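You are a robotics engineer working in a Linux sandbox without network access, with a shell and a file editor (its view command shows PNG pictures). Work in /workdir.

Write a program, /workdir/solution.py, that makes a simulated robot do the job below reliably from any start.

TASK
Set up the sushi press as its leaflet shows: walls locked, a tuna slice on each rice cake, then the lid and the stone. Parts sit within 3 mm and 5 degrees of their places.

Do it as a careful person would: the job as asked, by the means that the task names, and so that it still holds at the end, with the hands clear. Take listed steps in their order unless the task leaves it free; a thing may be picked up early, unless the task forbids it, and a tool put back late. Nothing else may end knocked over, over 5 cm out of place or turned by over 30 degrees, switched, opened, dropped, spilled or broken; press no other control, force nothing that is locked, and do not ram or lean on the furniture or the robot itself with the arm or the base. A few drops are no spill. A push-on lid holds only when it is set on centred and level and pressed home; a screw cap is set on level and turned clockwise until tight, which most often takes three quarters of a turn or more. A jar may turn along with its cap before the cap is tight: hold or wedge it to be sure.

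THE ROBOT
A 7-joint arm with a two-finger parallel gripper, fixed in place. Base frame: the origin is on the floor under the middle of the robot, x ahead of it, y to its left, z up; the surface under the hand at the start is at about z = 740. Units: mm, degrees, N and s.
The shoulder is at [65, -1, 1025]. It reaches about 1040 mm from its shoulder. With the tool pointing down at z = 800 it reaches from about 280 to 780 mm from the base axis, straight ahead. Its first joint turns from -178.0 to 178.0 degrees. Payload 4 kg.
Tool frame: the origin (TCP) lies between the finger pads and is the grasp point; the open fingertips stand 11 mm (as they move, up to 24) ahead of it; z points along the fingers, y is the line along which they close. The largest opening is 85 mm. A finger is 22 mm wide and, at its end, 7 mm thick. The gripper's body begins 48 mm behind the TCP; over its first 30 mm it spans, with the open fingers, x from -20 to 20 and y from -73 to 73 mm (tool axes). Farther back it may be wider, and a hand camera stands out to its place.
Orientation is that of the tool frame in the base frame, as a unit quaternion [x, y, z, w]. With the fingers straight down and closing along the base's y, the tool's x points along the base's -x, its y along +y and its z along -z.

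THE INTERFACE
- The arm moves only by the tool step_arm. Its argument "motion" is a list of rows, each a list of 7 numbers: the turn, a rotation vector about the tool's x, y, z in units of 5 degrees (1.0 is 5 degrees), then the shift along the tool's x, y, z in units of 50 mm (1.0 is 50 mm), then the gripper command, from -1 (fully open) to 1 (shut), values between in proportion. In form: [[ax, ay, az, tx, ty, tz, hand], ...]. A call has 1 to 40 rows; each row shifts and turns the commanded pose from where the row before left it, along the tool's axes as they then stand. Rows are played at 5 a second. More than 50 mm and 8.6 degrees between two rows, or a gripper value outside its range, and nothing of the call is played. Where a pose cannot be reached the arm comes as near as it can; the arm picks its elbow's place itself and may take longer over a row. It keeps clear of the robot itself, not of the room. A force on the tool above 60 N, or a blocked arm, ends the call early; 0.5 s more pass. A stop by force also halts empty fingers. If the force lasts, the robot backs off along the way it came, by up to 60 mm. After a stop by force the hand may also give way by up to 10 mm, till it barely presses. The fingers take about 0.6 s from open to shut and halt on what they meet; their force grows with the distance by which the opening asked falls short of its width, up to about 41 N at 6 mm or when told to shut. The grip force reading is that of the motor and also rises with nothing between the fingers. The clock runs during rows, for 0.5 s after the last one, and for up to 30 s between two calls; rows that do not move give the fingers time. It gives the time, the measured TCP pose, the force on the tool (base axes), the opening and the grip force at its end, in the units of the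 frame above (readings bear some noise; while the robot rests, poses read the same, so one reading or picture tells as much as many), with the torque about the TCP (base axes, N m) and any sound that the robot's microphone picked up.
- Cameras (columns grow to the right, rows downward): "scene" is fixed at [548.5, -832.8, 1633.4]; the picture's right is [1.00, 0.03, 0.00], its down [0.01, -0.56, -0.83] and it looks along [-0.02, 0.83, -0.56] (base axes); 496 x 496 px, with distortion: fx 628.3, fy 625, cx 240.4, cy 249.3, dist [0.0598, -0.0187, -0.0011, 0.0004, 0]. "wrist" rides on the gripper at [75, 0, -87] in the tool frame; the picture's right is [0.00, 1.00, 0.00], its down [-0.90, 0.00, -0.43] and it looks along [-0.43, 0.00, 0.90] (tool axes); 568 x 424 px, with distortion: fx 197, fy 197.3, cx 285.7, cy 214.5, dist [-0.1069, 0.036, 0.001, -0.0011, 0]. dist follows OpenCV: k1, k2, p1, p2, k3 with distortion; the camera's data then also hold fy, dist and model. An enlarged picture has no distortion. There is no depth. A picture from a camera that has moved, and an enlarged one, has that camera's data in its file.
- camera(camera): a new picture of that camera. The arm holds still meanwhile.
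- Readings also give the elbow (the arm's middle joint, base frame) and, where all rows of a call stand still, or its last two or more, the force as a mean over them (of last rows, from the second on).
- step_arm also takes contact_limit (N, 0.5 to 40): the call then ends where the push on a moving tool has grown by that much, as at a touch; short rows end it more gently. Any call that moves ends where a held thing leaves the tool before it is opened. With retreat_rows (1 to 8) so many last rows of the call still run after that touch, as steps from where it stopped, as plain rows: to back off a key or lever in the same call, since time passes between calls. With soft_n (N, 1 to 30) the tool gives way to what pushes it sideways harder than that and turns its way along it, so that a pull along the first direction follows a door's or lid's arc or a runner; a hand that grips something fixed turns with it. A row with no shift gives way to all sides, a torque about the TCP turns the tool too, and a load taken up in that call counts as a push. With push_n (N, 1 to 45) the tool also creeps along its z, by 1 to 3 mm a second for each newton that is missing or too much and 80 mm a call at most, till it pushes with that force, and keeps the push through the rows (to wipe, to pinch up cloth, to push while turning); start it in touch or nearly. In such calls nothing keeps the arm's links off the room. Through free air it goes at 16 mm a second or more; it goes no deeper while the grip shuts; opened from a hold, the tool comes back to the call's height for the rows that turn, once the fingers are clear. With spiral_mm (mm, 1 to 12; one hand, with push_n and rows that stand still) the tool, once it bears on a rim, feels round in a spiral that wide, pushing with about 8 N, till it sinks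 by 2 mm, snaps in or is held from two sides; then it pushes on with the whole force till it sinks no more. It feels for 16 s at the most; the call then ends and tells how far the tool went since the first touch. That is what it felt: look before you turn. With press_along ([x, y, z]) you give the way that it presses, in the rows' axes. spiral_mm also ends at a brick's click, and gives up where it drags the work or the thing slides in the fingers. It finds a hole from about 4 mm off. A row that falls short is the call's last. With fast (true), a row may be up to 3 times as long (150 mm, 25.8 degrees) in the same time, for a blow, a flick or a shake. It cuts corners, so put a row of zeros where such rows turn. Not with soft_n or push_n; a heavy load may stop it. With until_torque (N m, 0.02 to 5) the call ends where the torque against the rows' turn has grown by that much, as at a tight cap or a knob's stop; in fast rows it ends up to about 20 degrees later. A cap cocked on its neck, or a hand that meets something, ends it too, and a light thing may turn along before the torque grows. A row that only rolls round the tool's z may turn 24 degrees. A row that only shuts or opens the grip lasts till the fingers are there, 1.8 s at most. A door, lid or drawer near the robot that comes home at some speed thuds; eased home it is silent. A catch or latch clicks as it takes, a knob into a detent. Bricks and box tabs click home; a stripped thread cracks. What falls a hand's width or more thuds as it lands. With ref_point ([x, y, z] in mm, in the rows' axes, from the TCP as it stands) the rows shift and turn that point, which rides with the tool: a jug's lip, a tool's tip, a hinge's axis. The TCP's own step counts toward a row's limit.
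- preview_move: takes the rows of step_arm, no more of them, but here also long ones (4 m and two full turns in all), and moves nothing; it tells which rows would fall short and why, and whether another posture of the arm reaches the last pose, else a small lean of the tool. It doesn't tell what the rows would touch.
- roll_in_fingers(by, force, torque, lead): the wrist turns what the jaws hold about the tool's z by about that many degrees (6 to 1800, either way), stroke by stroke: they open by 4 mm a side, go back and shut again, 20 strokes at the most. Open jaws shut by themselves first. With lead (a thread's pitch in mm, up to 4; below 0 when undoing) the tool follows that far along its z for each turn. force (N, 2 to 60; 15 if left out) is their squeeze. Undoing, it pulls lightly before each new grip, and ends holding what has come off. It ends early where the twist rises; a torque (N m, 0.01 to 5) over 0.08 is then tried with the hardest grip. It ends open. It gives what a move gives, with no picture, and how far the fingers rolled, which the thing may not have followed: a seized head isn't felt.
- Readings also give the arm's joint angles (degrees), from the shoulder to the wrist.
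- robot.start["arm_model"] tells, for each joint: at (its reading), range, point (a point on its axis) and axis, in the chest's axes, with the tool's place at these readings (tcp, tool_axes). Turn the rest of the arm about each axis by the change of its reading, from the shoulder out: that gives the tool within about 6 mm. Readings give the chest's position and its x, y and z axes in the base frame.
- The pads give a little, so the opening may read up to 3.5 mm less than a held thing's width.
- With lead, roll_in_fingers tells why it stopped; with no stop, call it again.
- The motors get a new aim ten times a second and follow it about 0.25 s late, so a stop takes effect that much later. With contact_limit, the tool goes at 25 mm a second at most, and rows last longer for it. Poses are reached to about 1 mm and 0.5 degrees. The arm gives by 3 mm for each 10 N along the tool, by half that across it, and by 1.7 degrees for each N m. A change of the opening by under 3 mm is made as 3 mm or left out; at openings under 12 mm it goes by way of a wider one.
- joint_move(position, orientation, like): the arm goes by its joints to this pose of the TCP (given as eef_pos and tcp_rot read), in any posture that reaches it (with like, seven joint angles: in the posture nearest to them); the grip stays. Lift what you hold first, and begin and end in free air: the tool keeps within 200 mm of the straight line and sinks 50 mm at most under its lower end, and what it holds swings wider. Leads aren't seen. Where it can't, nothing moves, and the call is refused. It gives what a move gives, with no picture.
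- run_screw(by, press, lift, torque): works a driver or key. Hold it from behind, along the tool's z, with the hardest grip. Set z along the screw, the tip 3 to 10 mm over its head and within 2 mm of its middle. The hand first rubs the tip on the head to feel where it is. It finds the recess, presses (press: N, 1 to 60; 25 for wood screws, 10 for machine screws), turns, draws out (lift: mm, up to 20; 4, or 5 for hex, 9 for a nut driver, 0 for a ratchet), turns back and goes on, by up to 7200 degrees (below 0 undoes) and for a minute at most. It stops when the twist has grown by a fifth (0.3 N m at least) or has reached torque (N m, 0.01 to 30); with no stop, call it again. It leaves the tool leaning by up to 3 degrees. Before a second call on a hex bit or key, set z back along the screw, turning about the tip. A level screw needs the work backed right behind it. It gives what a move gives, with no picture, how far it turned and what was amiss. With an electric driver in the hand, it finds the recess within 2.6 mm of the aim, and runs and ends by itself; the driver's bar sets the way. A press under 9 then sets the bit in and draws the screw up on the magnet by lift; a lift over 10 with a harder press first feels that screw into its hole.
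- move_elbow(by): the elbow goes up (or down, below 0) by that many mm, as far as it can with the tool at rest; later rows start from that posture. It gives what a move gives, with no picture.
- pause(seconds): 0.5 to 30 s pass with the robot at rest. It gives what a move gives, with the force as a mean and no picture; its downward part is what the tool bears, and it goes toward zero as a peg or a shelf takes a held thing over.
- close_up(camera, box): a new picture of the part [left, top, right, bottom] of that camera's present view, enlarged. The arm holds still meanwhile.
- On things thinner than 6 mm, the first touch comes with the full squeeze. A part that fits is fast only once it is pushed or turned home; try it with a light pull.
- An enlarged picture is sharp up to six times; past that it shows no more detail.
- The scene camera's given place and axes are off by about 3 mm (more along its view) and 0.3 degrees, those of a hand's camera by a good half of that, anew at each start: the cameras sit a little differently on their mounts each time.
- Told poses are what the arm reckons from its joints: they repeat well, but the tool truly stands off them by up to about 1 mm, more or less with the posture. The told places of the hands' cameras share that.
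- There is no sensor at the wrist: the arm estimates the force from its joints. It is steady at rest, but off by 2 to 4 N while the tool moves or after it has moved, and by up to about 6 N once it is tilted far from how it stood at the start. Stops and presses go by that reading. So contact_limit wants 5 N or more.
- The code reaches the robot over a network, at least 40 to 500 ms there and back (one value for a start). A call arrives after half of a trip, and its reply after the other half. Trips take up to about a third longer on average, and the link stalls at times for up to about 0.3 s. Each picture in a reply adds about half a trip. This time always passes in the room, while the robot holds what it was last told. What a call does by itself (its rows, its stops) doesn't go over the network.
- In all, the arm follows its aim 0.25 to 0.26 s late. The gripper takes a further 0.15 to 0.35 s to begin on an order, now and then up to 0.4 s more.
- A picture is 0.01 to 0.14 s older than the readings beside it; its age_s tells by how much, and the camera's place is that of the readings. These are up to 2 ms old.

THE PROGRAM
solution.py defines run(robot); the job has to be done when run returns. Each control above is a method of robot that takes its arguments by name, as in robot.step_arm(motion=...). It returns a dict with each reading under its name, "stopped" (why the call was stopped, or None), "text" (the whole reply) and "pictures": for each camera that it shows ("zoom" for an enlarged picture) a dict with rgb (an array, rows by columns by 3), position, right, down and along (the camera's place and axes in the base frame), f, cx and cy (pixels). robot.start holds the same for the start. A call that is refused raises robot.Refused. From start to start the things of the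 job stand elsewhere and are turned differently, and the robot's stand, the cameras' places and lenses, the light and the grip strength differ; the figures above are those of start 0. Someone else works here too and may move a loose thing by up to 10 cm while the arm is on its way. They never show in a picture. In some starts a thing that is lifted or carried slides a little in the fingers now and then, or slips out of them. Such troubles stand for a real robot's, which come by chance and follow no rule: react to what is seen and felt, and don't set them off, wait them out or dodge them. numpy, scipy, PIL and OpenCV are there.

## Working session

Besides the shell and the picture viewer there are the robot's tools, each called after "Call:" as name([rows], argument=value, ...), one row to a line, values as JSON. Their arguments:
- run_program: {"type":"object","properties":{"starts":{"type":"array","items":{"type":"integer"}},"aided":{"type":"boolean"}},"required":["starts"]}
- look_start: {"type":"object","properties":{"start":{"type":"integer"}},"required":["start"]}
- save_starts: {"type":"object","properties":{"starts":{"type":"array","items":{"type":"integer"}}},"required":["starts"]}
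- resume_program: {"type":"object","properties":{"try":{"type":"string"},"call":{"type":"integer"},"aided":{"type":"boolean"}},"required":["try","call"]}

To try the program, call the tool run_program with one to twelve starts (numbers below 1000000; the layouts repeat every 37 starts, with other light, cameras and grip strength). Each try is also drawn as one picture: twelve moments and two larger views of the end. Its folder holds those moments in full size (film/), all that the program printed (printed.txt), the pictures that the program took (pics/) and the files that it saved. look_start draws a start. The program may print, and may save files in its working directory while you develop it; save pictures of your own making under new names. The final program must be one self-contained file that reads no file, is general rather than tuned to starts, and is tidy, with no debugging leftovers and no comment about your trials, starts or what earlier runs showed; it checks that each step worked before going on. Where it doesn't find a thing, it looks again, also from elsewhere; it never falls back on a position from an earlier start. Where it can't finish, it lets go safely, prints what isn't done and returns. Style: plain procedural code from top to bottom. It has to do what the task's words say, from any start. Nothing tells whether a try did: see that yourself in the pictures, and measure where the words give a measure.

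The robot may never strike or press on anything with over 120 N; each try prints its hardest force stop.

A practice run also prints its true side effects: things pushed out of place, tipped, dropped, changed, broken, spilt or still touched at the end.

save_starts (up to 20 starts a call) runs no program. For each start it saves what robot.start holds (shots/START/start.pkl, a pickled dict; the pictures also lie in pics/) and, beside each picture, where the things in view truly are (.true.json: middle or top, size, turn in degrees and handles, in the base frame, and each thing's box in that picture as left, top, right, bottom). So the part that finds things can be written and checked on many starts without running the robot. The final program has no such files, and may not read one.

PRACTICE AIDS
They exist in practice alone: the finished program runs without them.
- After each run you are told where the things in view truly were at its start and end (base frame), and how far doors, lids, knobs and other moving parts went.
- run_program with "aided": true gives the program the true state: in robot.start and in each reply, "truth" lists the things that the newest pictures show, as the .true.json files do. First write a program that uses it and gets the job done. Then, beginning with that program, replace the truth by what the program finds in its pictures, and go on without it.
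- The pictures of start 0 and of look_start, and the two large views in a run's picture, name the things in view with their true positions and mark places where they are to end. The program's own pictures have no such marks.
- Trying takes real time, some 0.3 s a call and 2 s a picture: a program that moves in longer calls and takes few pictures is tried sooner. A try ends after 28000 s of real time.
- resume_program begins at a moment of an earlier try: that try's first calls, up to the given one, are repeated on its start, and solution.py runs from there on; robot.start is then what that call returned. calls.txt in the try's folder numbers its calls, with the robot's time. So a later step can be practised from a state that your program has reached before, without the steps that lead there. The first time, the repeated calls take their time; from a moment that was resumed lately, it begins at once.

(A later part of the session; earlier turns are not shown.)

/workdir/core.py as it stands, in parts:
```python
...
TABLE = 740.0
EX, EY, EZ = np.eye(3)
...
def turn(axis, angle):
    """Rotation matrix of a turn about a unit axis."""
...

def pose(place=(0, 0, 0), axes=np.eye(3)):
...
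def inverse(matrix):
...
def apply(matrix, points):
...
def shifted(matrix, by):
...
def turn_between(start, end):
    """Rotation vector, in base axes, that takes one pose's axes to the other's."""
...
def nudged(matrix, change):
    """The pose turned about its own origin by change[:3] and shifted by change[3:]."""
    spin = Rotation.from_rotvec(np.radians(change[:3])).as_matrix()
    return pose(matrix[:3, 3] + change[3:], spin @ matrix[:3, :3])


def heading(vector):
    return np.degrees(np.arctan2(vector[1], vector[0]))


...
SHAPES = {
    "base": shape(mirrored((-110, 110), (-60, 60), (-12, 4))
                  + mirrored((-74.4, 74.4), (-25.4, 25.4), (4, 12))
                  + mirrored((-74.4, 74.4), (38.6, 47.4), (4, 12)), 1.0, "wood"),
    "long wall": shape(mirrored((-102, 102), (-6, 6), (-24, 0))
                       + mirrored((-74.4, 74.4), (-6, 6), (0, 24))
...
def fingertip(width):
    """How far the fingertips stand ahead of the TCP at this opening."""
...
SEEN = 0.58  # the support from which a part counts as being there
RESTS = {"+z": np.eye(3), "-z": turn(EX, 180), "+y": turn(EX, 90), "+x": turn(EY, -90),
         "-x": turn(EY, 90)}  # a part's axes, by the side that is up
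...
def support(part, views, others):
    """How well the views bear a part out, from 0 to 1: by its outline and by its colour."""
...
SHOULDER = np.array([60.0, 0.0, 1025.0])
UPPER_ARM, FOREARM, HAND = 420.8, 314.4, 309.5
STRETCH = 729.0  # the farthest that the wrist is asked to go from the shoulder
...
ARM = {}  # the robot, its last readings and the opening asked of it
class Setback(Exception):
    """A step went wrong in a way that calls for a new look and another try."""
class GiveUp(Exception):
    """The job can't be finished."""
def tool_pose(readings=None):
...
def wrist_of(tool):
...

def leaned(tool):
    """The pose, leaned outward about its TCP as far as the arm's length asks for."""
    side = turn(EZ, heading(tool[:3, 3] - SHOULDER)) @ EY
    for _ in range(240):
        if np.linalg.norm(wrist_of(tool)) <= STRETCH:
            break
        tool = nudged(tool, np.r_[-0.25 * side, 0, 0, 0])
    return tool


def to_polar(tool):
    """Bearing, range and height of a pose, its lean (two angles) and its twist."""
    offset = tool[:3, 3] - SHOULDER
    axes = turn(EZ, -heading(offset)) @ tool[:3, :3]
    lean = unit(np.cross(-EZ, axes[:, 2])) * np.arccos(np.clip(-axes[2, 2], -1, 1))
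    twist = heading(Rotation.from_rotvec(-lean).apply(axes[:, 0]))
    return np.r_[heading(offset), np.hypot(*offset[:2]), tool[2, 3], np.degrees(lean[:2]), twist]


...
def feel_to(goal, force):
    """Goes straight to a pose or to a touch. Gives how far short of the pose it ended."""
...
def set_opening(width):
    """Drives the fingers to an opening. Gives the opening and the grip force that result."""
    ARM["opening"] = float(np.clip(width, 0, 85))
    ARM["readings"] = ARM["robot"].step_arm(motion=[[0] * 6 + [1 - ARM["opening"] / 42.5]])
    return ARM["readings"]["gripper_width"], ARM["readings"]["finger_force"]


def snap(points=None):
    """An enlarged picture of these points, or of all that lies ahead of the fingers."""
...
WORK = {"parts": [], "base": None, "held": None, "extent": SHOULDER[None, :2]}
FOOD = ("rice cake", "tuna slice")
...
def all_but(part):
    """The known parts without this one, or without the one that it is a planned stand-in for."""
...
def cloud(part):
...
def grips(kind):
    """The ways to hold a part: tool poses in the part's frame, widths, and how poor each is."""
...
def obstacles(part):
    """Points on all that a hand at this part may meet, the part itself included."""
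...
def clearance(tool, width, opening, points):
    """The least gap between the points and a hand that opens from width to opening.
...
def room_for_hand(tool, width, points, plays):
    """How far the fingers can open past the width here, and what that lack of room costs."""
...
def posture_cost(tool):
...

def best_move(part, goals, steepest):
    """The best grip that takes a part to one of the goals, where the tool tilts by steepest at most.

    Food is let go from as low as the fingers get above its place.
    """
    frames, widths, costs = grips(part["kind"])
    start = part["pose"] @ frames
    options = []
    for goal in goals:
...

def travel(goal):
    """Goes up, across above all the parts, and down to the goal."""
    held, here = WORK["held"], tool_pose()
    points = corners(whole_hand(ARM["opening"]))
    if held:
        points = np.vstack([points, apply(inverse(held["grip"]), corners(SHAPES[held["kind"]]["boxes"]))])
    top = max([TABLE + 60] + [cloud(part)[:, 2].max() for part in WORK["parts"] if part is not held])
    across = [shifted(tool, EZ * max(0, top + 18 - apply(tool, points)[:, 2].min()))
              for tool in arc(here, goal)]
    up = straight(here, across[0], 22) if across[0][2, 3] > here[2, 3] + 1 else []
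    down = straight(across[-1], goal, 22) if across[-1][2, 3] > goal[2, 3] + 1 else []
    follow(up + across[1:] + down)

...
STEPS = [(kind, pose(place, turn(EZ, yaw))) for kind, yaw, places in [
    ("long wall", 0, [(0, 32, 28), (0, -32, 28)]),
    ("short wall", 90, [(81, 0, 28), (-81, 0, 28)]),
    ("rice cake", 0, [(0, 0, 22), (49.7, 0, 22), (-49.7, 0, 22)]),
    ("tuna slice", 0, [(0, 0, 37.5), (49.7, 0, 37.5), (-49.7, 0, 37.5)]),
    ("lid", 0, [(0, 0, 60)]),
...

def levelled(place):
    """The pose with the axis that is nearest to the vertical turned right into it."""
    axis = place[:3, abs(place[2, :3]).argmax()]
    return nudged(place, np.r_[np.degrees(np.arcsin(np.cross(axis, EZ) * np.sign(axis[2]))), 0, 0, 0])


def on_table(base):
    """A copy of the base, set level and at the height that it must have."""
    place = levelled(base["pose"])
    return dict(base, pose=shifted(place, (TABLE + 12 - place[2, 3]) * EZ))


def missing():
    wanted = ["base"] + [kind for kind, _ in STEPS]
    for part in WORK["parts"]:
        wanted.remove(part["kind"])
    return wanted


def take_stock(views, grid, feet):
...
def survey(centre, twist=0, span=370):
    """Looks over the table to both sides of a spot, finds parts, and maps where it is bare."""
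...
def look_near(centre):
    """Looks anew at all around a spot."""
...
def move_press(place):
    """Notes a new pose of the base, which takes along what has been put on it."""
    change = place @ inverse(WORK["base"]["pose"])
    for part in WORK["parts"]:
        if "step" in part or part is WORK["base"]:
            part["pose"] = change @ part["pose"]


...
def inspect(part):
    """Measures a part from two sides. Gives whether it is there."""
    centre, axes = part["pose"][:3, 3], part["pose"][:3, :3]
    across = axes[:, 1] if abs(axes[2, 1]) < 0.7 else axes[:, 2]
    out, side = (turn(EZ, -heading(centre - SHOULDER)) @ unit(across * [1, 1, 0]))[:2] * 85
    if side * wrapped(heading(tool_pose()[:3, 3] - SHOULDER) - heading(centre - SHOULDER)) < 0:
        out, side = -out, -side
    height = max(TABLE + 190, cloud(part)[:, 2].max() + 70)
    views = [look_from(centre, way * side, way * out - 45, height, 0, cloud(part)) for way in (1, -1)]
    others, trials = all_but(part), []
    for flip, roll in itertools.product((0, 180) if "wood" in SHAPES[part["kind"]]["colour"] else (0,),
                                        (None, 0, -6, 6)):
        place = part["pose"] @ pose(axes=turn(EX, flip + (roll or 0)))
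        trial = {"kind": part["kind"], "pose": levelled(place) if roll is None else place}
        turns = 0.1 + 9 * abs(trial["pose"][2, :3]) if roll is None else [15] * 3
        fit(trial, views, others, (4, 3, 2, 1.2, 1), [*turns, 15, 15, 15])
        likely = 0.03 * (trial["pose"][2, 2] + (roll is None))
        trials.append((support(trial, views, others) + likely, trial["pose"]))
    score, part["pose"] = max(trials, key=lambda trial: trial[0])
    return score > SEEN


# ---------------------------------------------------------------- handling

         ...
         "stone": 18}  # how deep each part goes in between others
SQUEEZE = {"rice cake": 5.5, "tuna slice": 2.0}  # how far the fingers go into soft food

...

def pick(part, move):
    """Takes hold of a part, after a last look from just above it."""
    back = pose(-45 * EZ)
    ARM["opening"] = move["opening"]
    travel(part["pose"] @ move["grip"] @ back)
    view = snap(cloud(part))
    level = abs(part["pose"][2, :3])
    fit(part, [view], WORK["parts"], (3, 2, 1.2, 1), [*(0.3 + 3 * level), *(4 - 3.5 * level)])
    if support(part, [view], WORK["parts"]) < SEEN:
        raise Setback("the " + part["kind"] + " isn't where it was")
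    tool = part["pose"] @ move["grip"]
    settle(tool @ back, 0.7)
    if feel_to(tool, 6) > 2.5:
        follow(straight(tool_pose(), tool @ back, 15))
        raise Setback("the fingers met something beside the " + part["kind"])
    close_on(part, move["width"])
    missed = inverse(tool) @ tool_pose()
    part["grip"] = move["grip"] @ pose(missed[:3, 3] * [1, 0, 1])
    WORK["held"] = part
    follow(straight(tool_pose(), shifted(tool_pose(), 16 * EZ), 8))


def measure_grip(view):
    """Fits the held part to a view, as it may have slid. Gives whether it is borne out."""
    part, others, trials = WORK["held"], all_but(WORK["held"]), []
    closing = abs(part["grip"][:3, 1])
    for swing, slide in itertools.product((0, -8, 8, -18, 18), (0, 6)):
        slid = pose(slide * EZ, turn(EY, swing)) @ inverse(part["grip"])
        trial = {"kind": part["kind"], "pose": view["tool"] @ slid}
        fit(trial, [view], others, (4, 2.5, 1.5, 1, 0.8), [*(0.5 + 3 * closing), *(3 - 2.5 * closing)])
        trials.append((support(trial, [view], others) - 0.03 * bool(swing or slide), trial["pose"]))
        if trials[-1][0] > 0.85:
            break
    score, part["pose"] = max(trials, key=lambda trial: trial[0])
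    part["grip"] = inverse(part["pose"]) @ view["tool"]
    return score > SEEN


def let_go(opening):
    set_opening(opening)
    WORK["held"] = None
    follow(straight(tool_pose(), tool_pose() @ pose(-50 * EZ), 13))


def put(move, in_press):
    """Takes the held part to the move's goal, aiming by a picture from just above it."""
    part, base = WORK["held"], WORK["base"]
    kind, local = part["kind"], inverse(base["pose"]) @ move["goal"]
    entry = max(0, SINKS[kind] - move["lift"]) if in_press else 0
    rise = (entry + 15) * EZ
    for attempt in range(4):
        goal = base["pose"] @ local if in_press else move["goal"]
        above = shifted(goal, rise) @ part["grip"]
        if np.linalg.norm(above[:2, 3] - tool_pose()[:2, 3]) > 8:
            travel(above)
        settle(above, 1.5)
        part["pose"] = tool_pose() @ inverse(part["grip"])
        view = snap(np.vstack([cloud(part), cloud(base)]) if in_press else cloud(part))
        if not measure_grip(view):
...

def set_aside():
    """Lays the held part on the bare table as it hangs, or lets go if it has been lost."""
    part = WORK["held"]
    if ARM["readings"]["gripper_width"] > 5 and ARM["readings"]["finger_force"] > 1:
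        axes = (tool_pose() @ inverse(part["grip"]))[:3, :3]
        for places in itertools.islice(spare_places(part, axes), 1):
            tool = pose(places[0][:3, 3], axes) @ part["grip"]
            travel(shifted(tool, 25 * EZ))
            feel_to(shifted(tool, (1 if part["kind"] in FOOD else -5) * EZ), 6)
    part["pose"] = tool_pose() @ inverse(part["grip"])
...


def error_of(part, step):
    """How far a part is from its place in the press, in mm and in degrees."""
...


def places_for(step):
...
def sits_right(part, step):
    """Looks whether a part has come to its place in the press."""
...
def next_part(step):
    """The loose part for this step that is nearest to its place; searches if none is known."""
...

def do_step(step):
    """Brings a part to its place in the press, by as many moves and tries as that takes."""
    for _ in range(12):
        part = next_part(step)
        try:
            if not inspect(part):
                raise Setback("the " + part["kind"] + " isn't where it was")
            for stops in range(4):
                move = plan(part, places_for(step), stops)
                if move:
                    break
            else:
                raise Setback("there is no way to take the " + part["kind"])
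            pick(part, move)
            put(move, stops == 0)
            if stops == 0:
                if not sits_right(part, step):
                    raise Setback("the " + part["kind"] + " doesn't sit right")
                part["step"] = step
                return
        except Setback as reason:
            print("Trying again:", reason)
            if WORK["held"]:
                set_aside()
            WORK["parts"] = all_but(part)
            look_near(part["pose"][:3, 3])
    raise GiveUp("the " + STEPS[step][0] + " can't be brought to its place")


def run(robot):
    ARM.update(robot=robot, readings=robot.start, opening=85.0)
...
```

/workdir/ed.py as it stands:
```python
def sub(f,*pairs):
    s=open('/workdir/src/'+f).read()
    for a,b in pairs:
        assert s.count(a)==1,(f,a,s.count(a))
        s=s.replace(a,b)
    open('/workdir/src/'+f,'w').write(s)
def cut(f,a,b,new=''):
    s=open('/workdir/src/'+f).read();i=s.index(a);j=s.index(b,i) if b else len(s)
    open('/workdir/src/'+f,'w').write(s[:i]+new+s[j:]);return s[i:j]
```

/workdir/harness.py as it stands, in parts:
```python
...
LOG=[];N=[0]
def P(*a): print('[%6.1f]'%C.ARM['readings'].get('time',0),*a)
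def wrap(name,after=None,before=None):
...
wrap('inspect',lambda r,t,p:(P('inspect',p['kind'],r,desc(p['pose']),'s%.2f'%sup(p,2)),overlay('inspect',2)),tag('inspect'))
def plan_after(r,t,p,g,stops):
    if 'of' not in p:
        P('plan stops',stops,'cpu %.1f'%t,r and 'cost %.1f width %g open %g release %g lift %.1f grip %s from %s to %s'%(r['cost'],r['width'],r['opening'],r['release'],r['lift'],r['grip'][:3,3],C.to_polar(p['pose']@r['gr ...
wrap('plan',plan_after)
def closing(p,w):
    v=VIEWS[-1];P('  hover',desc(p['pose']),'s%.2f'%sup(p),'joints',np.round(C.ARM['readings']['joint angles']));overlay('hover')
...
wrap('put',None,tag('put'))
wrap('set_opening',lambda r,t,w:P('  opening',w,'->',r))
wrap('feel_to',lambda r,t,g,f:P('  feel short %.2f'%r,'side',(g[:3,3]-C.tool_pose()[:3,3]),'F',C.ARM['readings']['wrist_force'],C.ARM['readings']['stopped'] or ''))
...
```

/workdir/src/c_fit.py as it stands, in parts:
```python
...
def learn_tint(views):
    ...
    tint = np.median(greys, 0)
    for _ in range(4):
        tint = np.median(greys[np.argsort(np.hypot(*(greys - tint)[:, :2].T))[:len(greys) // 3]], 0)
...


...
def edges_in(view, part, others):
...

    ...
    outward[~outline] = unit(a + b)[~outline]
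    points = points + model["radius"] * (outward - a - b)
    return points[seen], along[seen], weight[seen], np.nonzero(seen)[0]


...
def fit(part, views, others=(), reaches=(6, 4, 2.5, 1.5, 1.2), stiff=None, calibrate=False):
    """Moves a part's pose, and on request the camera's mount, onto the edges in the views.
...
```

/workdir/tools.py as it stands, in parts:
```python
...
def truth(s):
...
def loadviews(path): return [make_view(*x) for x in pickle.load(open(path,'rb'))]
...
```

View /tmp/a.png

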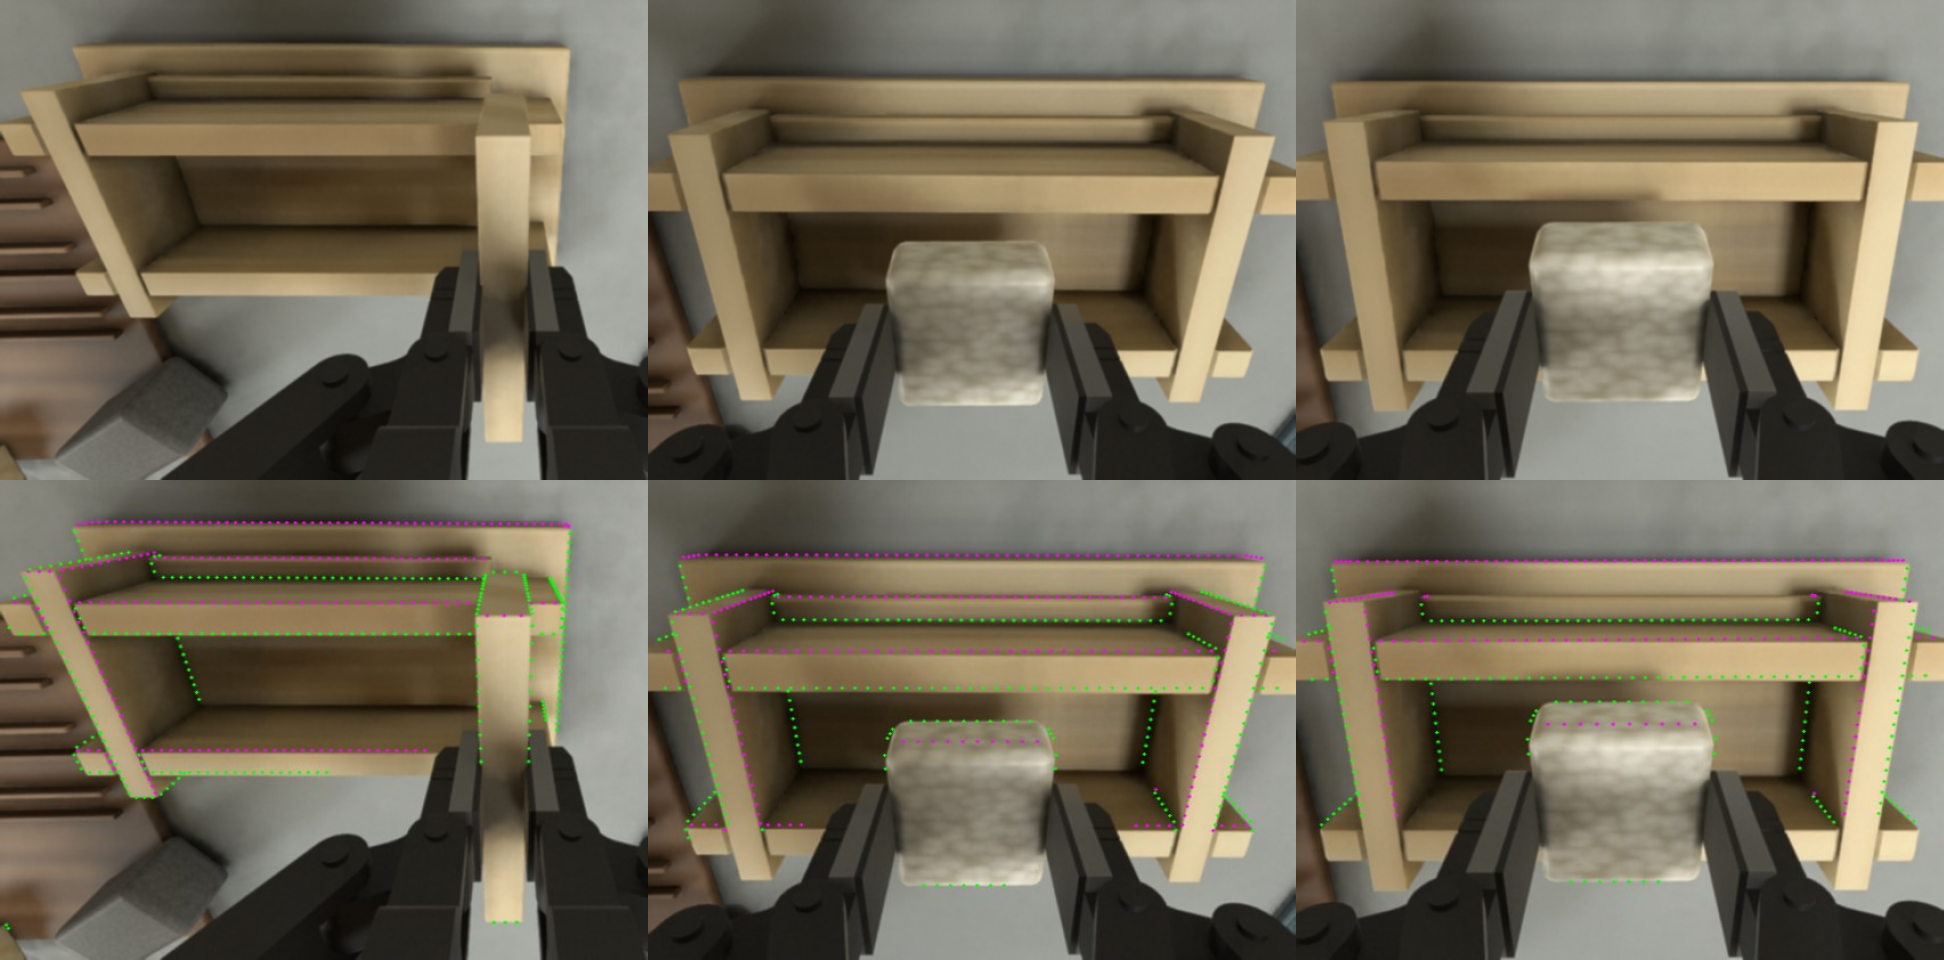

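```bash
cd /workdir && python3 - <<'EOF'
from ed import *
sub('a_head.py',('''    spin = Rotation.from_rotvec(np.radians(change[:3])).as_matrix()
    return pose(matrix[:3, 3] + change[3:], spin @ matrix[:3, :3])
''','''    axes = Rotation.from_rotvec(np.radians(change[:3])).as_matrix() @ matrix[:3, :3]
    return pose(matrix[:3, 3] + change[3:], 1.5 * axes - 0.5 * axes @ axes.T @ axes)
'''),('''"""The pose turned about its own origin by change[:3] and shifted by change[3:]."""''',
'''"""The pose turned about its origin by change[:3] and shifted by change[3:], axes kept square."""'''))
sub('c_fit.py',('''    points = points + model["radius"] * (outward - a - b)
''','''    points = points + model["radius"] * (outward - a - b)
    points -= (model["edges"][:, 0] * part.get("squash", 0)) @ place[:3, :3].T
'''))
cut('e_arm.py','def leaned(tool):','def to_polar','''def leaned(tool):
    """The pose, leaned outward about its TCP as far as the arm's length asks for."""
    if np.linalg.norm(wrist_of(tool)) <= STRETCH:
        return tool
    leans = np.arange(0, 60, 0.25)[:, None] * (turn(EZ, heading(tool[:3, 3] - SHOULDER)) @ -EY)
    wrists = tool[:3, 3] - HAND * Rotation.from_rotvec(np.radians(leans)).apply(tool[:3, 2])
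    spans = np.maximum(np.linalg.norm(wrists - SHOULDER, axis=1), STRETCH)
    return nudged(tool, np.r_[leans[spans.argmin()], 0, 0, 0])


''')
cut('f_plan.py','def best_move(','def travel(','''def drop_height(kind, tool, width, points):
    """How far above this pose the fingers have to stay, so that food drops the rest of the way."""
    lift = 0
    while kind in FOOD and lift < 45:
        gap = clearance(shifted(tool, lift * EZ), width, width + 6, points)
        if gap > 1:
            break
        lift += 1.2 - gap
    return lift


def best_move(part, goals, steepest, takes):
    """The best grip that takes a part to one of the goals, where the tool tilts by steepest at most.

    takes keeps what has been worked out about each grip on the part as it lies.
    """
    frames, widths, costs = grips(part["kind"])
    start = part["pose"] @ frames
    options = []
    for goal in goals:
        end = goal @ frames
        tilts = np.degrees(np.arccos(np.clip([-start[:, 2, 2], -end[:, 2, 2]], -1, 1)))
        over = [np.linalg.norm(tools[:, :3, 3] - HAND * tools[:, :3, 2] - SHOULDER, axis=1)
                - STRETCH for tools in (start, end)]
        total = costs + ((tilts / 22) ** 2 + (np.maximum(over, 0) / 20) ** 2).sum(0)
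        low = np.minimum(*[tools[:, 2, 3] + fingertip(widths) * tools[:, 2, 2]
                           - 11 * abs(tools[:, 2, 0]) for tools in (start, end)])
        usable = (tilts[0] < 62) & (tilts[1] < steepest) & (np.max(over, 0) < 32) & (low > TABLE)
        around = obstacles({"kind": part["kind"], "pose": goal, "of": part.get("of", part)})
        options += [(total[k], k, goal, around) for k in np.nonzero(usable)[0]]
    here, best, tried = obstacles(part), {"cost": np.inf}, 0
    for cost, k, goal, there in sorted(options, key=lambda option: option[0]):
        if cost + 2 > best["cost"] or tried > 150:
            break
        if k not in takes:
            strain = posture_cost(start[k])
            opening, lack = (room_for_hand(start[k], widths[k], here, (18, 12, 8, 5))
                             if strain < np.inf else (0, 0))
            takes[k] = opening, strain + lack
        cost += takes[k][1]
        if cost < best["cost"]:
            cost += posture_cost(goal @ frames[k])
        if cost < best["cost"]:
            tried += 1
            lift = drop_height(part["kind"], goal @ frames[k], widths[k], there)
            goal = shifted(goal, lift * EZ)
            release, lack = room_for_hand(goal @ frames[k], widths[k], there, (12, 6))
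            if cost + lack + lift / 20 < best["cost"]:
                best = {"cost": cost + lack + lift / 20, "grip": frames[k], "width": widths[k],
                        "opening": takes[k][0], "release": release, "goal": goal, "lift": lift}
    return best if best["cost"] < np.inf else None


def spare_spots(part, rest):
    """Up to three spots on the bare table for a part that is to lie this way, the best first."""
    spots, room = WORK["bare"], WORK["room"].copy()
    for other in all_but(part):
        gaps = np.linalg.norm(spots[:, None] - cloud(other)[::6, :2], axis=-1)
        room = np.minimum(room, gaps.min(1))
    half = abs(rest) @ SHAPES[part["kind"]]["half"]
    beyond = (spots @ WORK["fence"][:, :2].T + WORK["fence"][:, 2]).max(1)
    worth = (np.minimum(room, 110) - 0.25 * abs(np.hypot(*(spots - SHOULDER[:2]).T) - 520)
             - 0.1 * np.hypot(*(spots - WORK["base"]["pose"][:2, 3]).T))
    worth[(room < np.hypot(*half[:2]) + 10) | (beyond > 40)] = -np.inf
    for _ in range(3):
        spot = spots[worth.argmax()]
        if worth.max() > -np.inf:
            yield spot
        worth[np.hypot(*(spots - spot).T) < 70] = -np.inf


def laid_at(spot, kind, rests):
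    """Poses of a part that lies on the table in one of these ways, turned all round."""
    return [pose([*spot, TABLE + abs(rest[2]) @ SHAPES[kind]["half"]], turn(EZ, yaw) @ rest)
            for rest in rests for yaw in range(0, 360, 30)]


def nearer_upright(place):
    """The ways to lie that follow on this pose: a part is righted by way of standing on its end."""
    return [RESTS[side] for side in
            (["+z"] if max(abs(place[2, 0]), place[2, 2]) > 0.7 else ["+x", "-x"])]


def plan(part, goals):
    """A move to one of the goals or, if there is none, to a stop on the table on the way there."""
    kind, takes = part["kind"], {}
    steepest = 10 if kind in FOOD else 32
    move = best_move(part, goals, steepest, takes)
    if move:
        return dict(move, in_press=True)
    for rests in (nearer_upright(part["pose"]), [levelled(part["pose"])[:3, :3]]):
        for spot in spare_spots(part, rests[0]):
            moves = (best_move(part, [place], 62, takes) for place in laid_at(spot, kind, rests))
            ways = []
            for move in sorted(filter(None, moves), key=lambda move: move["cost"])[:6]:
                there, retakes = {"kind": kind, "pose": move["goal"], "of": part}, {}
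                ahead = (best_move(there, goals, steepest, retakes) or best_move(
                    there, laid_at(spot, kind, nearer_upright(there["pose"])), 62, retakes))
                if ahead:
                    ways.append(dict(move, cost=move["cost"] + ahead["cost"], in_press=False))
            if ways:
                return min(ways, key=lambda way: way["cost"])
    return None


''')
lev=cut('g_work.py','def levelled(place):','def on_table')
sub('a_head.py',('def heading(vector):',lev+'def heading(vector):'))
sub('g_work.py',('''    change = place @ inverse(WORK["base"]["pose"])
    for part in WORK["parts"]:
        if "step" in part or part is WORK["base"]:
            part["pose"] = change @ part["pose"]
''','''    for part in WORK["parts"]:
        if "step" in part:
            part["pose"] = place @ inverse(WORK["base"]["pose"]) @ part["pose"]
    WORK["base"]["pose"] = place
'''),('''        likely = 0.03 * (trial["pose"][2, 2] + (roll is None))
''','''        likely = 0.03 * trial["pose"][2, 2] + (roll is None) * (0.1 if part["kind"] in FOOD else 0.03)
'''),('''    score, part["pose"] = max(trials, key=lambda trial: trial[0])
    return score > SEEN


# ---''','''    part["pose"] = max(trials, key=lambda trial: trial[0])[1]
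    return support(part, views, others) > SEEN


# ---'''))
cut('g_work.py','SQUEEZE = ','def pick(','''SQUEEZE = 1.2  # how far the fingers go into soft food: about a newton, too little for a dent


def close_on(part, width, squeeze):
    """Grips a part: wood and stone firmly, food lightly."""
    if part["kind"] not in FOOD:
        if abs(set_opening(0) + 1 - width) > 3.2:
            raise Setback("the fingers didn't close on the " + part["kind"])
        return
    for _ in range(3):
        set_opening(width - squeeze)
        ARM["readings"] = ARM["robot"].pause(seconds=0.5)
        if -3 < ARM["readings"]["gripper_width"] - ARM["opening"] < 1.3:
            return
        set_opening(width + 6)
    raise Setback("the fingers didn't close on the " + part["kind"])


''')
sub('e_arm.py',('Gives the opening and the grip force that result.','Gives the opening that results.'),
('return ARM["readings"]["gripper_width"], ARM["readings"]["finger_force"]','return ARM["readings"]["gripper_width"]'))
sub('g_work.py',('def pick(part, move):','def pick(part, move, squeeze):'),('close_on(part, move["width"])','close_on(part, move["width"], squeeze)'))
cut('g_work.py','def measure_grip(','def let_go','''def measure_grip(view):
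    """Fits the held part to a view, as it may have slid. Gives whether it is borne out."""
    part, others, trials = WORK["held"], all_but(WORK["held"]), []
    closing = abs(part["grip"][:3, 1])
    squash = closing * (1 - view["width"] / 2 / (closing @ SHAPES[part["kind"]]["half"]))
    for swing, slide in itertools.product((0, -8, 8, -18, 18), (0, 6)):
        slid = pose(slide * EZ, turn(EY, swing)) @ inverse(part["grip"])
        trial = {"kind": part["kind"], "pose": view["tool"] @ slid,
                 "squash": squash * (part["kind"] in FOOD)}
        fit(trial, [view], others, (4, 2.5, 1.5, 1, 0.8), [*(0.5 + 3 * closing), *(3 - 2.5 * closing)])
        trials.append((support(trial, [view], others) - 0.1 * bool(swing) - 0.01 * slide,
                       trial["pose"]))
        if trials[-1][0] > 0.8:
            break
    score, place = max(trials, key=lambda trial: trial[0])
    if score > SEEN:
        part.update(pose=place, grip=inverse(place) @ view["tool"])
    return score > SEEN


''')
sub('g_work.py',('def put(move, in_press):','def put(move):'),('''    kind, local = part["kind"], inverse(base["pose"]) @ move["goal"]
''','''    kind, in_press, local = part["kind"], move["in_press"], inverse(base["pose"]) @ move["goal"]
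'''),('for attempt in range(4):','for _ in range(4):'))
cut('g_work.py','def set_aside(','def error_of','''def set_aside(lost=False):
    """Lays the held part on the bare table as it hangs; only opens if it has been lost."""
    part = WORK["held"]
    part["pose"] = tool_pose() @ inverse(part["grip"])
    if ARM["readings"]["gripper_width"] > 5 and (measure_grip(snap(cloud(part))) or not lost):
        axes = part["pose"][:3, :3]
        for spot in itertools.islice(spare_spots(part, axes), 1):
            tool = laid_at(spot, part["kind"], [axes])[0] @ part["grip"]
            travel(shifted(tool, 25 * EZ))
            feel_to(shifted(tool, (1 if part["kind"] in FOOD else -5) * EZ), 6)
            part["pose"] = tool_pose() @ inverse(part["grip"])
    let_go(ARM["readings"]["gripper_width"] + 14)


''')
cut('g_work.py','def do_step(','def run(','''def do_step(step):
    """Brings a part to its place in the press, by as many moves and tries as that takes."""
    squeeze, stuck = SQUEEZE, 0
    for _ in range(12):
        part = next_part(step)
        try:
            if not inspect(part):
                raise Setback("the " + part["kind"] + " isn't where it was")
            move = plan(part, places_for(step))
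            if not move:
                stuck += 1
                raise (Setback if stuck < 3 else GiveUp)("there is no way to take the " + part["kind"])
            pick(part, move, squeeze)
            put(move)
            if move["in_press"]:
                if not sits_right(part, step):
                    raise Setback("the " + part["kind"] + " doesn't sit right")
                part["step"] = step
                return
        except Setback as reason:
            print("Trying again:", reason)
            if WORK["held"]:
                set_aside(lost="left the tool" in str(reason))
                squeeze = min(squeeze + 0.7, 4)
            WORK["parts"] = all_but(part)
            look_near(part["pose"][:3, 3])
    raise GiveUp("the " + STEPS[step][0] + " can't be brought to its place")


''')
s=open('harness.py').read()
s=s.replace('''def plan_after(r,t,p,g,stops):
    if 'of' not in p:
        P('plan stops',stops,''','''def plan_after(r,t,p,g):
    if 'of' not in p:
        P('plan',r and r['in_press'],''').replace('def closing(p,w):','def closing(p,w,q):')
s=s.replace("wrap('plan',plan_after)","wrap('plan',plan_after,lambda p,g:pickle.dump((C.WORK,p,g),open('plan%03d.pkl'%len(LOG),'wb')))")
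s=s.replace("P('  opening',w,'->',r)","P('  opening',w,'->',r,C.ARM['readings']['finger_force'])")
open('harness.py','w').write(s)
EOF
./build.sh; python3 -m pyflakes core.py 2>/dev/null; cat t5.py
```

```text
from tools import *
import time
S=[int(a) for a in sys.argv[1:]] or [0,2,3,7,8,9,11,19,22,23,31,34]
ALL=['base']+['long wall','short wall']*2+['lid','stone']+['rice cake','tuna slice']*3
def err(p,t):
    R=p['pose'][:3,:3];sym=90 if p['kind'] in('rice cake','tuna slice') else 180
    return np.linalg.norm(p['pose'][:3,3]-t['pose'][:3,3]),(heading(R[:,0])-heading(t['pose'][:3,0])+sym/2)%sym-sym/2,np.degrees(np.arccos(R[2,2]))-t['tilt']
for s in S:
    V=loadviews(f'runs/008_start{s}/views.pkl')[2:];T=truth(s)
    learn_tint(V);t0=time.process_time()
    b=[t for t in T if t['kind']=='base'][0]
    G=gather(V,b['pose'][:3,3],520,812);t1=time.process_time()
    F=[];sp=C.support;C.support=lambda p,v,o:(lambda r:(F.append(dict(p,support=r,score=0)),r)[1])(sp(p,v,o));P=search(V,G,ALL,[],(741,747));C.support=sp;t2=time.process_time()
    print('== start',s,'times %.1f %.1f'%(t1-t0,t2-t1),'found',len(P),'truth',len(T))
    for kind in sorted(set(ALL)):
        out=''
        for p in P:
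            if p['kind']!=kind: continue
            ts=[t for t in T if t['kind']==kind]
            e=min((err(p,t) for t in ts),default=(99,0,0))
            out+=' [s%.2f/%.2f d%.1f y%.1f t%.1f%s]'%(p['support'],p['score'],*e,' BAD' if e[0]>7 or abs(e[1])>4 or abs(e[2])>6 else '')
        wrong=[p for p in F if p['kind']==kind and all(err(p,t)[0]>8 or abs(err(p,t)[2])>30 for t in T if t['kind']==kind)]
        w=max(wrong,key=lambda p:p['support'],default=None)
        print('  %-10s'%kind,out,' | wrong: %.2f/%.2f'%(w['support'],w['score']) if w else '')
```

```bash
cd /workdir && cat > t7.py <<'EOF'
"""plan all steps offline on the saved surveys"""
from tools import *
import time,copy
S=[int(a) for a in sys.argv[1:]] or [0,2,3,7,8,9,11,19,22,23,31,34]
for s in S:
    f=f'/tmp/work{s}.pkl'
    if not os.path.exists(f):
        V=loadviews(f'runs/008_start{s}/views.pkl')[2:];it=iter(V)
        C.WORK.update(parts=[],base=None,held=None,extent=SHOULDER[None,:2]);C.look_from=lambda *a:next(it)
        b=[t for t in truth(s) if t['kind']=='base'][0];C.survey(b['pose'][:3,3])
        C.WORK['base']=[p for p in C.WORK['parts'] if p['kind']=='base'][0]
        C.WORK['base']['pose']=on_table(C.WORK['base'])['pose']
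        for p in C.WORK['parts']:
            L=levelled(p['pose'])
            if np.linalg.norm(turn_between(L,p['pose']))<(10 if p['kind'] in FOOD else 4): p['pose']=L
        pickle.dump(C.WORK,open(f,'wb'))
    C.WORK.update(pickle.load(open(f,'rb')));print('== start',s)
    for step in range(12):
        for k in range(5):
            p=next_part(step);t=time.process_time();m=plan(p,places_for(step));t=time.process_time()-t
            if not m or not m['in_press'] or m['cost']>(9 if p['kind'] in FOOD else 5) or t>1.5 or k:
                print('  ',step,p['kind'],'up',p['pose'][2,:3].round(1),'cpu %.1f'%t,m and 'cost %.1f w %g o %g r %g lift %.0f %s > %s'%(m['cost'],m['width'],m['opening'],m['release'],m['lift'],to_polar(p['pose']@m['grip']).round().astype(int),to_polar(m['goal']@m['grip']).round().astype(int)))
            if not m: p['pose']=places_for(step)[0];break
            p['pose']=shifted(m['goal'],-m['lift']*EZ)
            if m['in_press']: break
        p['step']=step
EOF
export OMP_NUM_THREADS=1 OPENBLAS_NUM_THREADS=1; (timeout 550 python3 t7.py 0 2 3 7 8 9 > /tmp/o1 2>&1 & timeout 550 python3 t7.py 11 19 22 23 31 34 > /tmp/o2 2>&1; wait); cat /tmp/o1 /tmp/o2 | sed 's/  */ /g'
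```

```text
== start 0
 2 short wall up [-0. 1. 0.] cpu 1.3 cost 25.7 w 48 o 66 r 60 lift 0 [ 54 633 766 -26 15 60] > [ 39 645 787 -56 -22 -69]
 2 short wall up [-0.1 -0. 1. ] cpu 0.0 cost 2.8 w 12 o 30 r 24 lift 0 [ 82 618 797 -5 5 46] > [ 47 516 806 0 0 94]
 3 short wall up [1. 0. 0.] cpu 0.0 cost 12.1 w 12 o 30 r 24 lift 0 [ 36 626 793 24 -55 24] > [ 46 354 809 -30 -2 95]
 9 tuna slice up [ 0. -0. 1.] cpu 0.3 cost 16.5 w 46 o 51 r 58 lift 23 [ 7 496 762 0 0 42] > [ 46 386 827 0 0 5]
== start 2
== start 3
 7 tuna slice up [0. 0. 1.] cpu 0.7 cost 25.6 w 46 o 51 r 58 lift 0 [-45 701 769 -13 -18 -35] > [-46 420 768 6 -22 16]
 7 tuna slice up [0. 0. 1.] cpu 0.0 cost 5.9 w 46 o 64 r 58 lift 0 [-45 429 765 0 0 15] > [-22 528 809 0 0 -54]
 9 tuna slice up [-0. -0. 1.] cpu 3.3 cost 26.9 w 46 o 51 r 58 lift 0 [-55 643 769 -21 9 66] > [-46 438 768 6 22 -14]
 9 tuna slice up [0. 0. 1.] cpu 0.4 cost 6.8 w 46 o 64 r 58 lift 18 [-45 429 765 0 0 -15] > [-25 488 827 0 0 40]
== start 7
 3 short wall up [0. 1. 0.] cpu 2.4 cost 33.3 w 48 o 60 r 60 lift 0 [ 40 336 769 -27 26 47] > [-26 594 791 43 -30 56]
 3 short wall up [-1. 0. 0.] cpu 0.2 cost 19.9 w 12 o 30 r 18 lift 0 [-22 582 807 -37 -48 -38] > [-30 381 809 19 23 -40]
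== start 8
 7 tuna slice up [ 0. -0. 1.] cpu 0.3 cost 16.1 w 46 o 51 r 58 lift 3 [ 5 621 762 0 0 40] > [ 32 470 807 0 0 -61]
 8 tuna slice up [0. 0. 1.] cpu 0.3 cost 17.0 w 46 o 51 r 58 lift 23 [ 9 678 762 0 0 36] > [ 35 514 827 0 0 26]
 9 tuna slice up [0. 0. 1.] cpu 0.3 cost 16.9 w 46 o 51 r 58 lift 23 [ 0 568 762 0 0 44] > [ 29 427 827 0 0 32]
== start 9
 3 short wall up [0.1 1. 0. ] cpu 1.1 cost 24.0 w 48 o 66 r 60 lift 0 [ 77 636 764 7 -46 9] > [ 27 536 787 17 33 -27]
 3 short wall up [1. 0. 0.] cpu 0.9 cost 13.7 w 12 o 30 r 24 lift 0 [ 31 532 809 -32 19 59] > [ 30 480 790 -26 -46 -30]
 3 short wall up [0. 0. 1.] cpu 0.0 cost 2.4 w 12 o 30 r 24 lift 0 [ 28 497 790 0 0 -28] > [ 42 545 806 0 0 56]
 7 tuna slice up [ 0. -0. 1.] cpu 0.2 cost 15.8 w 46 o 51 r 58 lift 0 [ 15 701 763 0 0 24] > [ 38 614 808 0 0 60]
 8 tuna slice up [-0. 0. 1.] cpu 0.2 cost 16.4 w 46 o 51 r 58 lift 19 [ 12 636 763 0 0 27] > [ 36 658 827 0 0 -28]
 9 tuna slice up [-0. 0. 1.] cpu 0.2 cost 16.6 w 46 o 51 r 58 lift 19 [ 9 573 763 0 0 31] > [ 40 572 827 0 0 -32]
== start 11
 7 tuna slice up [0. 0. 1.] cpu 0.8 cost 28.8 w 46 o 51 r 58 lift 0 [ 5 751 768 23 -19 50] > [ 24 433 768 18 -24 36]
 7 tuna slice up [0. 0. 1.] cpu 0.0 cost 5.9 w 46 o 64 r 58 lift 0 [ 25 443 765 0 0 -55] > [ 25 611 809 0 0 -5]
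 8 tuna slice up [-0. 0. 1.] cpu 0.3 cost 16.1 w 46 o 51 r 58 lift 21 [ 2 712 763 0 0 -37] > [ 29 617 827 0 0 -9]
 9 tuna slice up [ 0. -0. 1.] cpu 0.2 cost 16.5 w 46 o 51 r 58 lift 19 [ -3 672 763 0 0 -32] > [ 20 609 827 0 0 0]
== start 19
 7 tuna slice up [-0. -0. 1.] cpu 0.7 cost 28.2 w 46 o 51 r 58 lift 0 [ 0 733 770 22 -20 48] > [ -1 463 768 1 -30 1]
 7 tuna slice up [0. 0. 1.] cpu 0.0 cost 6.1 w 46 o 64 r 58 lift 0 [ -1 476 765 0 0 1] > [ 15 557 809 0 0 92]
 8 tuna slice up [0. 0. 1.] cpu 0.3 cost 17.4 w 46 o 51 r 58 lift 21 [ -4 695 763 0 0 -38] > [ 16 607 827 0 0 2]
 9 tuna slice up [-0. 0. 1.] cpu 0.8 None
== start 22
 1 long wall up [-0. 1. -0.] cpu 0.9 cost 27.4 w 48 o 56 r 60 lift 0 [ 64 730 766 37 -4 85] > [ 43 432 878 -39 36 47]
 1 long wall up [-1. 0. 0.] cpu 0.8 cost 14.2 w 12 o 30 r 24 lift 0 [ 41 418 890 0 0 -41] > [ 41 418 890 0 0 -11]
 1 long wall up [-1. 0. 0.] cpu 1.2 cost 14.2 w 12 o 30 r 24 lift 0 [ 41 418 890 0 0 -11] > [ 41 418 890 0 0 -11]
 1 long wall up [-1. 0. 0.] cpu 1.2 cost 14.2 w 12 o 30 r 24 lift 0 [ 41 418 890 0 0 -11] > [ 41 418 890 0 0 -11]
 1 long wall up [-1. 0. 0.] cpu 1.2 cost 14.2 w 12 o 30 r 24 lift 0 [ 41 418 890 0 0 -11] > [ 41 418 890 0 0 -11]
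 9 tuna slice up [ 0. -0. 1.] cpu 0.3 cost 17.3 w 46 o 51 r 58 lift 23 [ 8 588 762 0 0 41] > [ 34 585 827 0 0 -2]
== start 23
 1 long wall up [-0. 1. 0.] cpu 0.6 cost 29.3 w 48 o 60 r 60 lift 0 [ 52 751 766 30 -4 82] > [ 12 526 834 57 19 -72]
 1 long wall up [-1. 0. 0.] cpu 1.3 cost 14.2 w 12 o 30 r 24 lift 0 [ 14 520 890 0 0 16] > [ 14 520 890 0 0 -14]
 1 long wall up [-1. -0. -0.] cpu 1.2 cost 14.2 w 12 o 30 r 24 lift 0 [ 14 520 890 0 0 -14] > [ 14 520 890 0 0 -14]
 1 long wall up [-1. -0. -0.] cpu 1.2 cost 14.2 w 12 o 30 r 24 lift 0 [ 14 520 890 0 0 -14] > [ 14 520 890 0 0 -14]
 1 long wall up [-1. 0. -0.] cpu 1.3 cost 14.2 w 12 o 30 r 24 lift 0 [ 14 520 890 0 0 -14] > [ 14 520 890 0 0 -14]
 7 tuna slice up [-0. 0. 1.] cpu 0.1 cost 9.6 w 46 o 64 r 58 lift 0 [ 6 776 770 5 -6 41] > [ 26 630 811 7 -3 64]
== start 31
 0 long wall up [ 0. -0. 1.] cpu 2.6 cost 7.7 w 12 o 24 r 24 lift 0 [ -1 480 816 7 0 90] > [-23 388 822 4 -6 30]
== start 34
 1 long wall up [0. 1. 0.] cpu 1.8 cost 25.9 w 48 o 66 r 60 lift 0 [ 64 708 765 37 -4 -96] > [ 4 500 816 -29 -43 -34]
 1 long wall up [-1. 0. 0.] cpu 0.2 cost 13.5 w 12 o 30 r 24 lift 0 [ 5 533 849 -37 26 55] > [ 33 668 791 -2 -45 -3]
 1 long wall up [0. 0. 1.] cpu 0.0 cost 2.5 w 12 o 30 r 24 lift 0 [ 33 675 790 0 0 -3] > [ 26 534 806 0 0 -75]
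 7 tuna slice up [0. 0. 1.] cpu 0.7 None
 8 tuna slice up [-0. -0. 1.] cpu 0.7 None
 9 tuna slice up [0. 0. 1.] cpu 2.8 cost 29.1 w 46 o 51 r 58 lift 0 [ 6 771 769 9 -29 17] > [ 3 505 768 -2 -30 -3]
 9 tuna slice up [0. 0. 1.] cpu 0.4 cost 6.8 w 46 o 64 r 58 lift 18 [ 3 518 765 0 0 -3] > [ 20 520 827 0 0 21]
```

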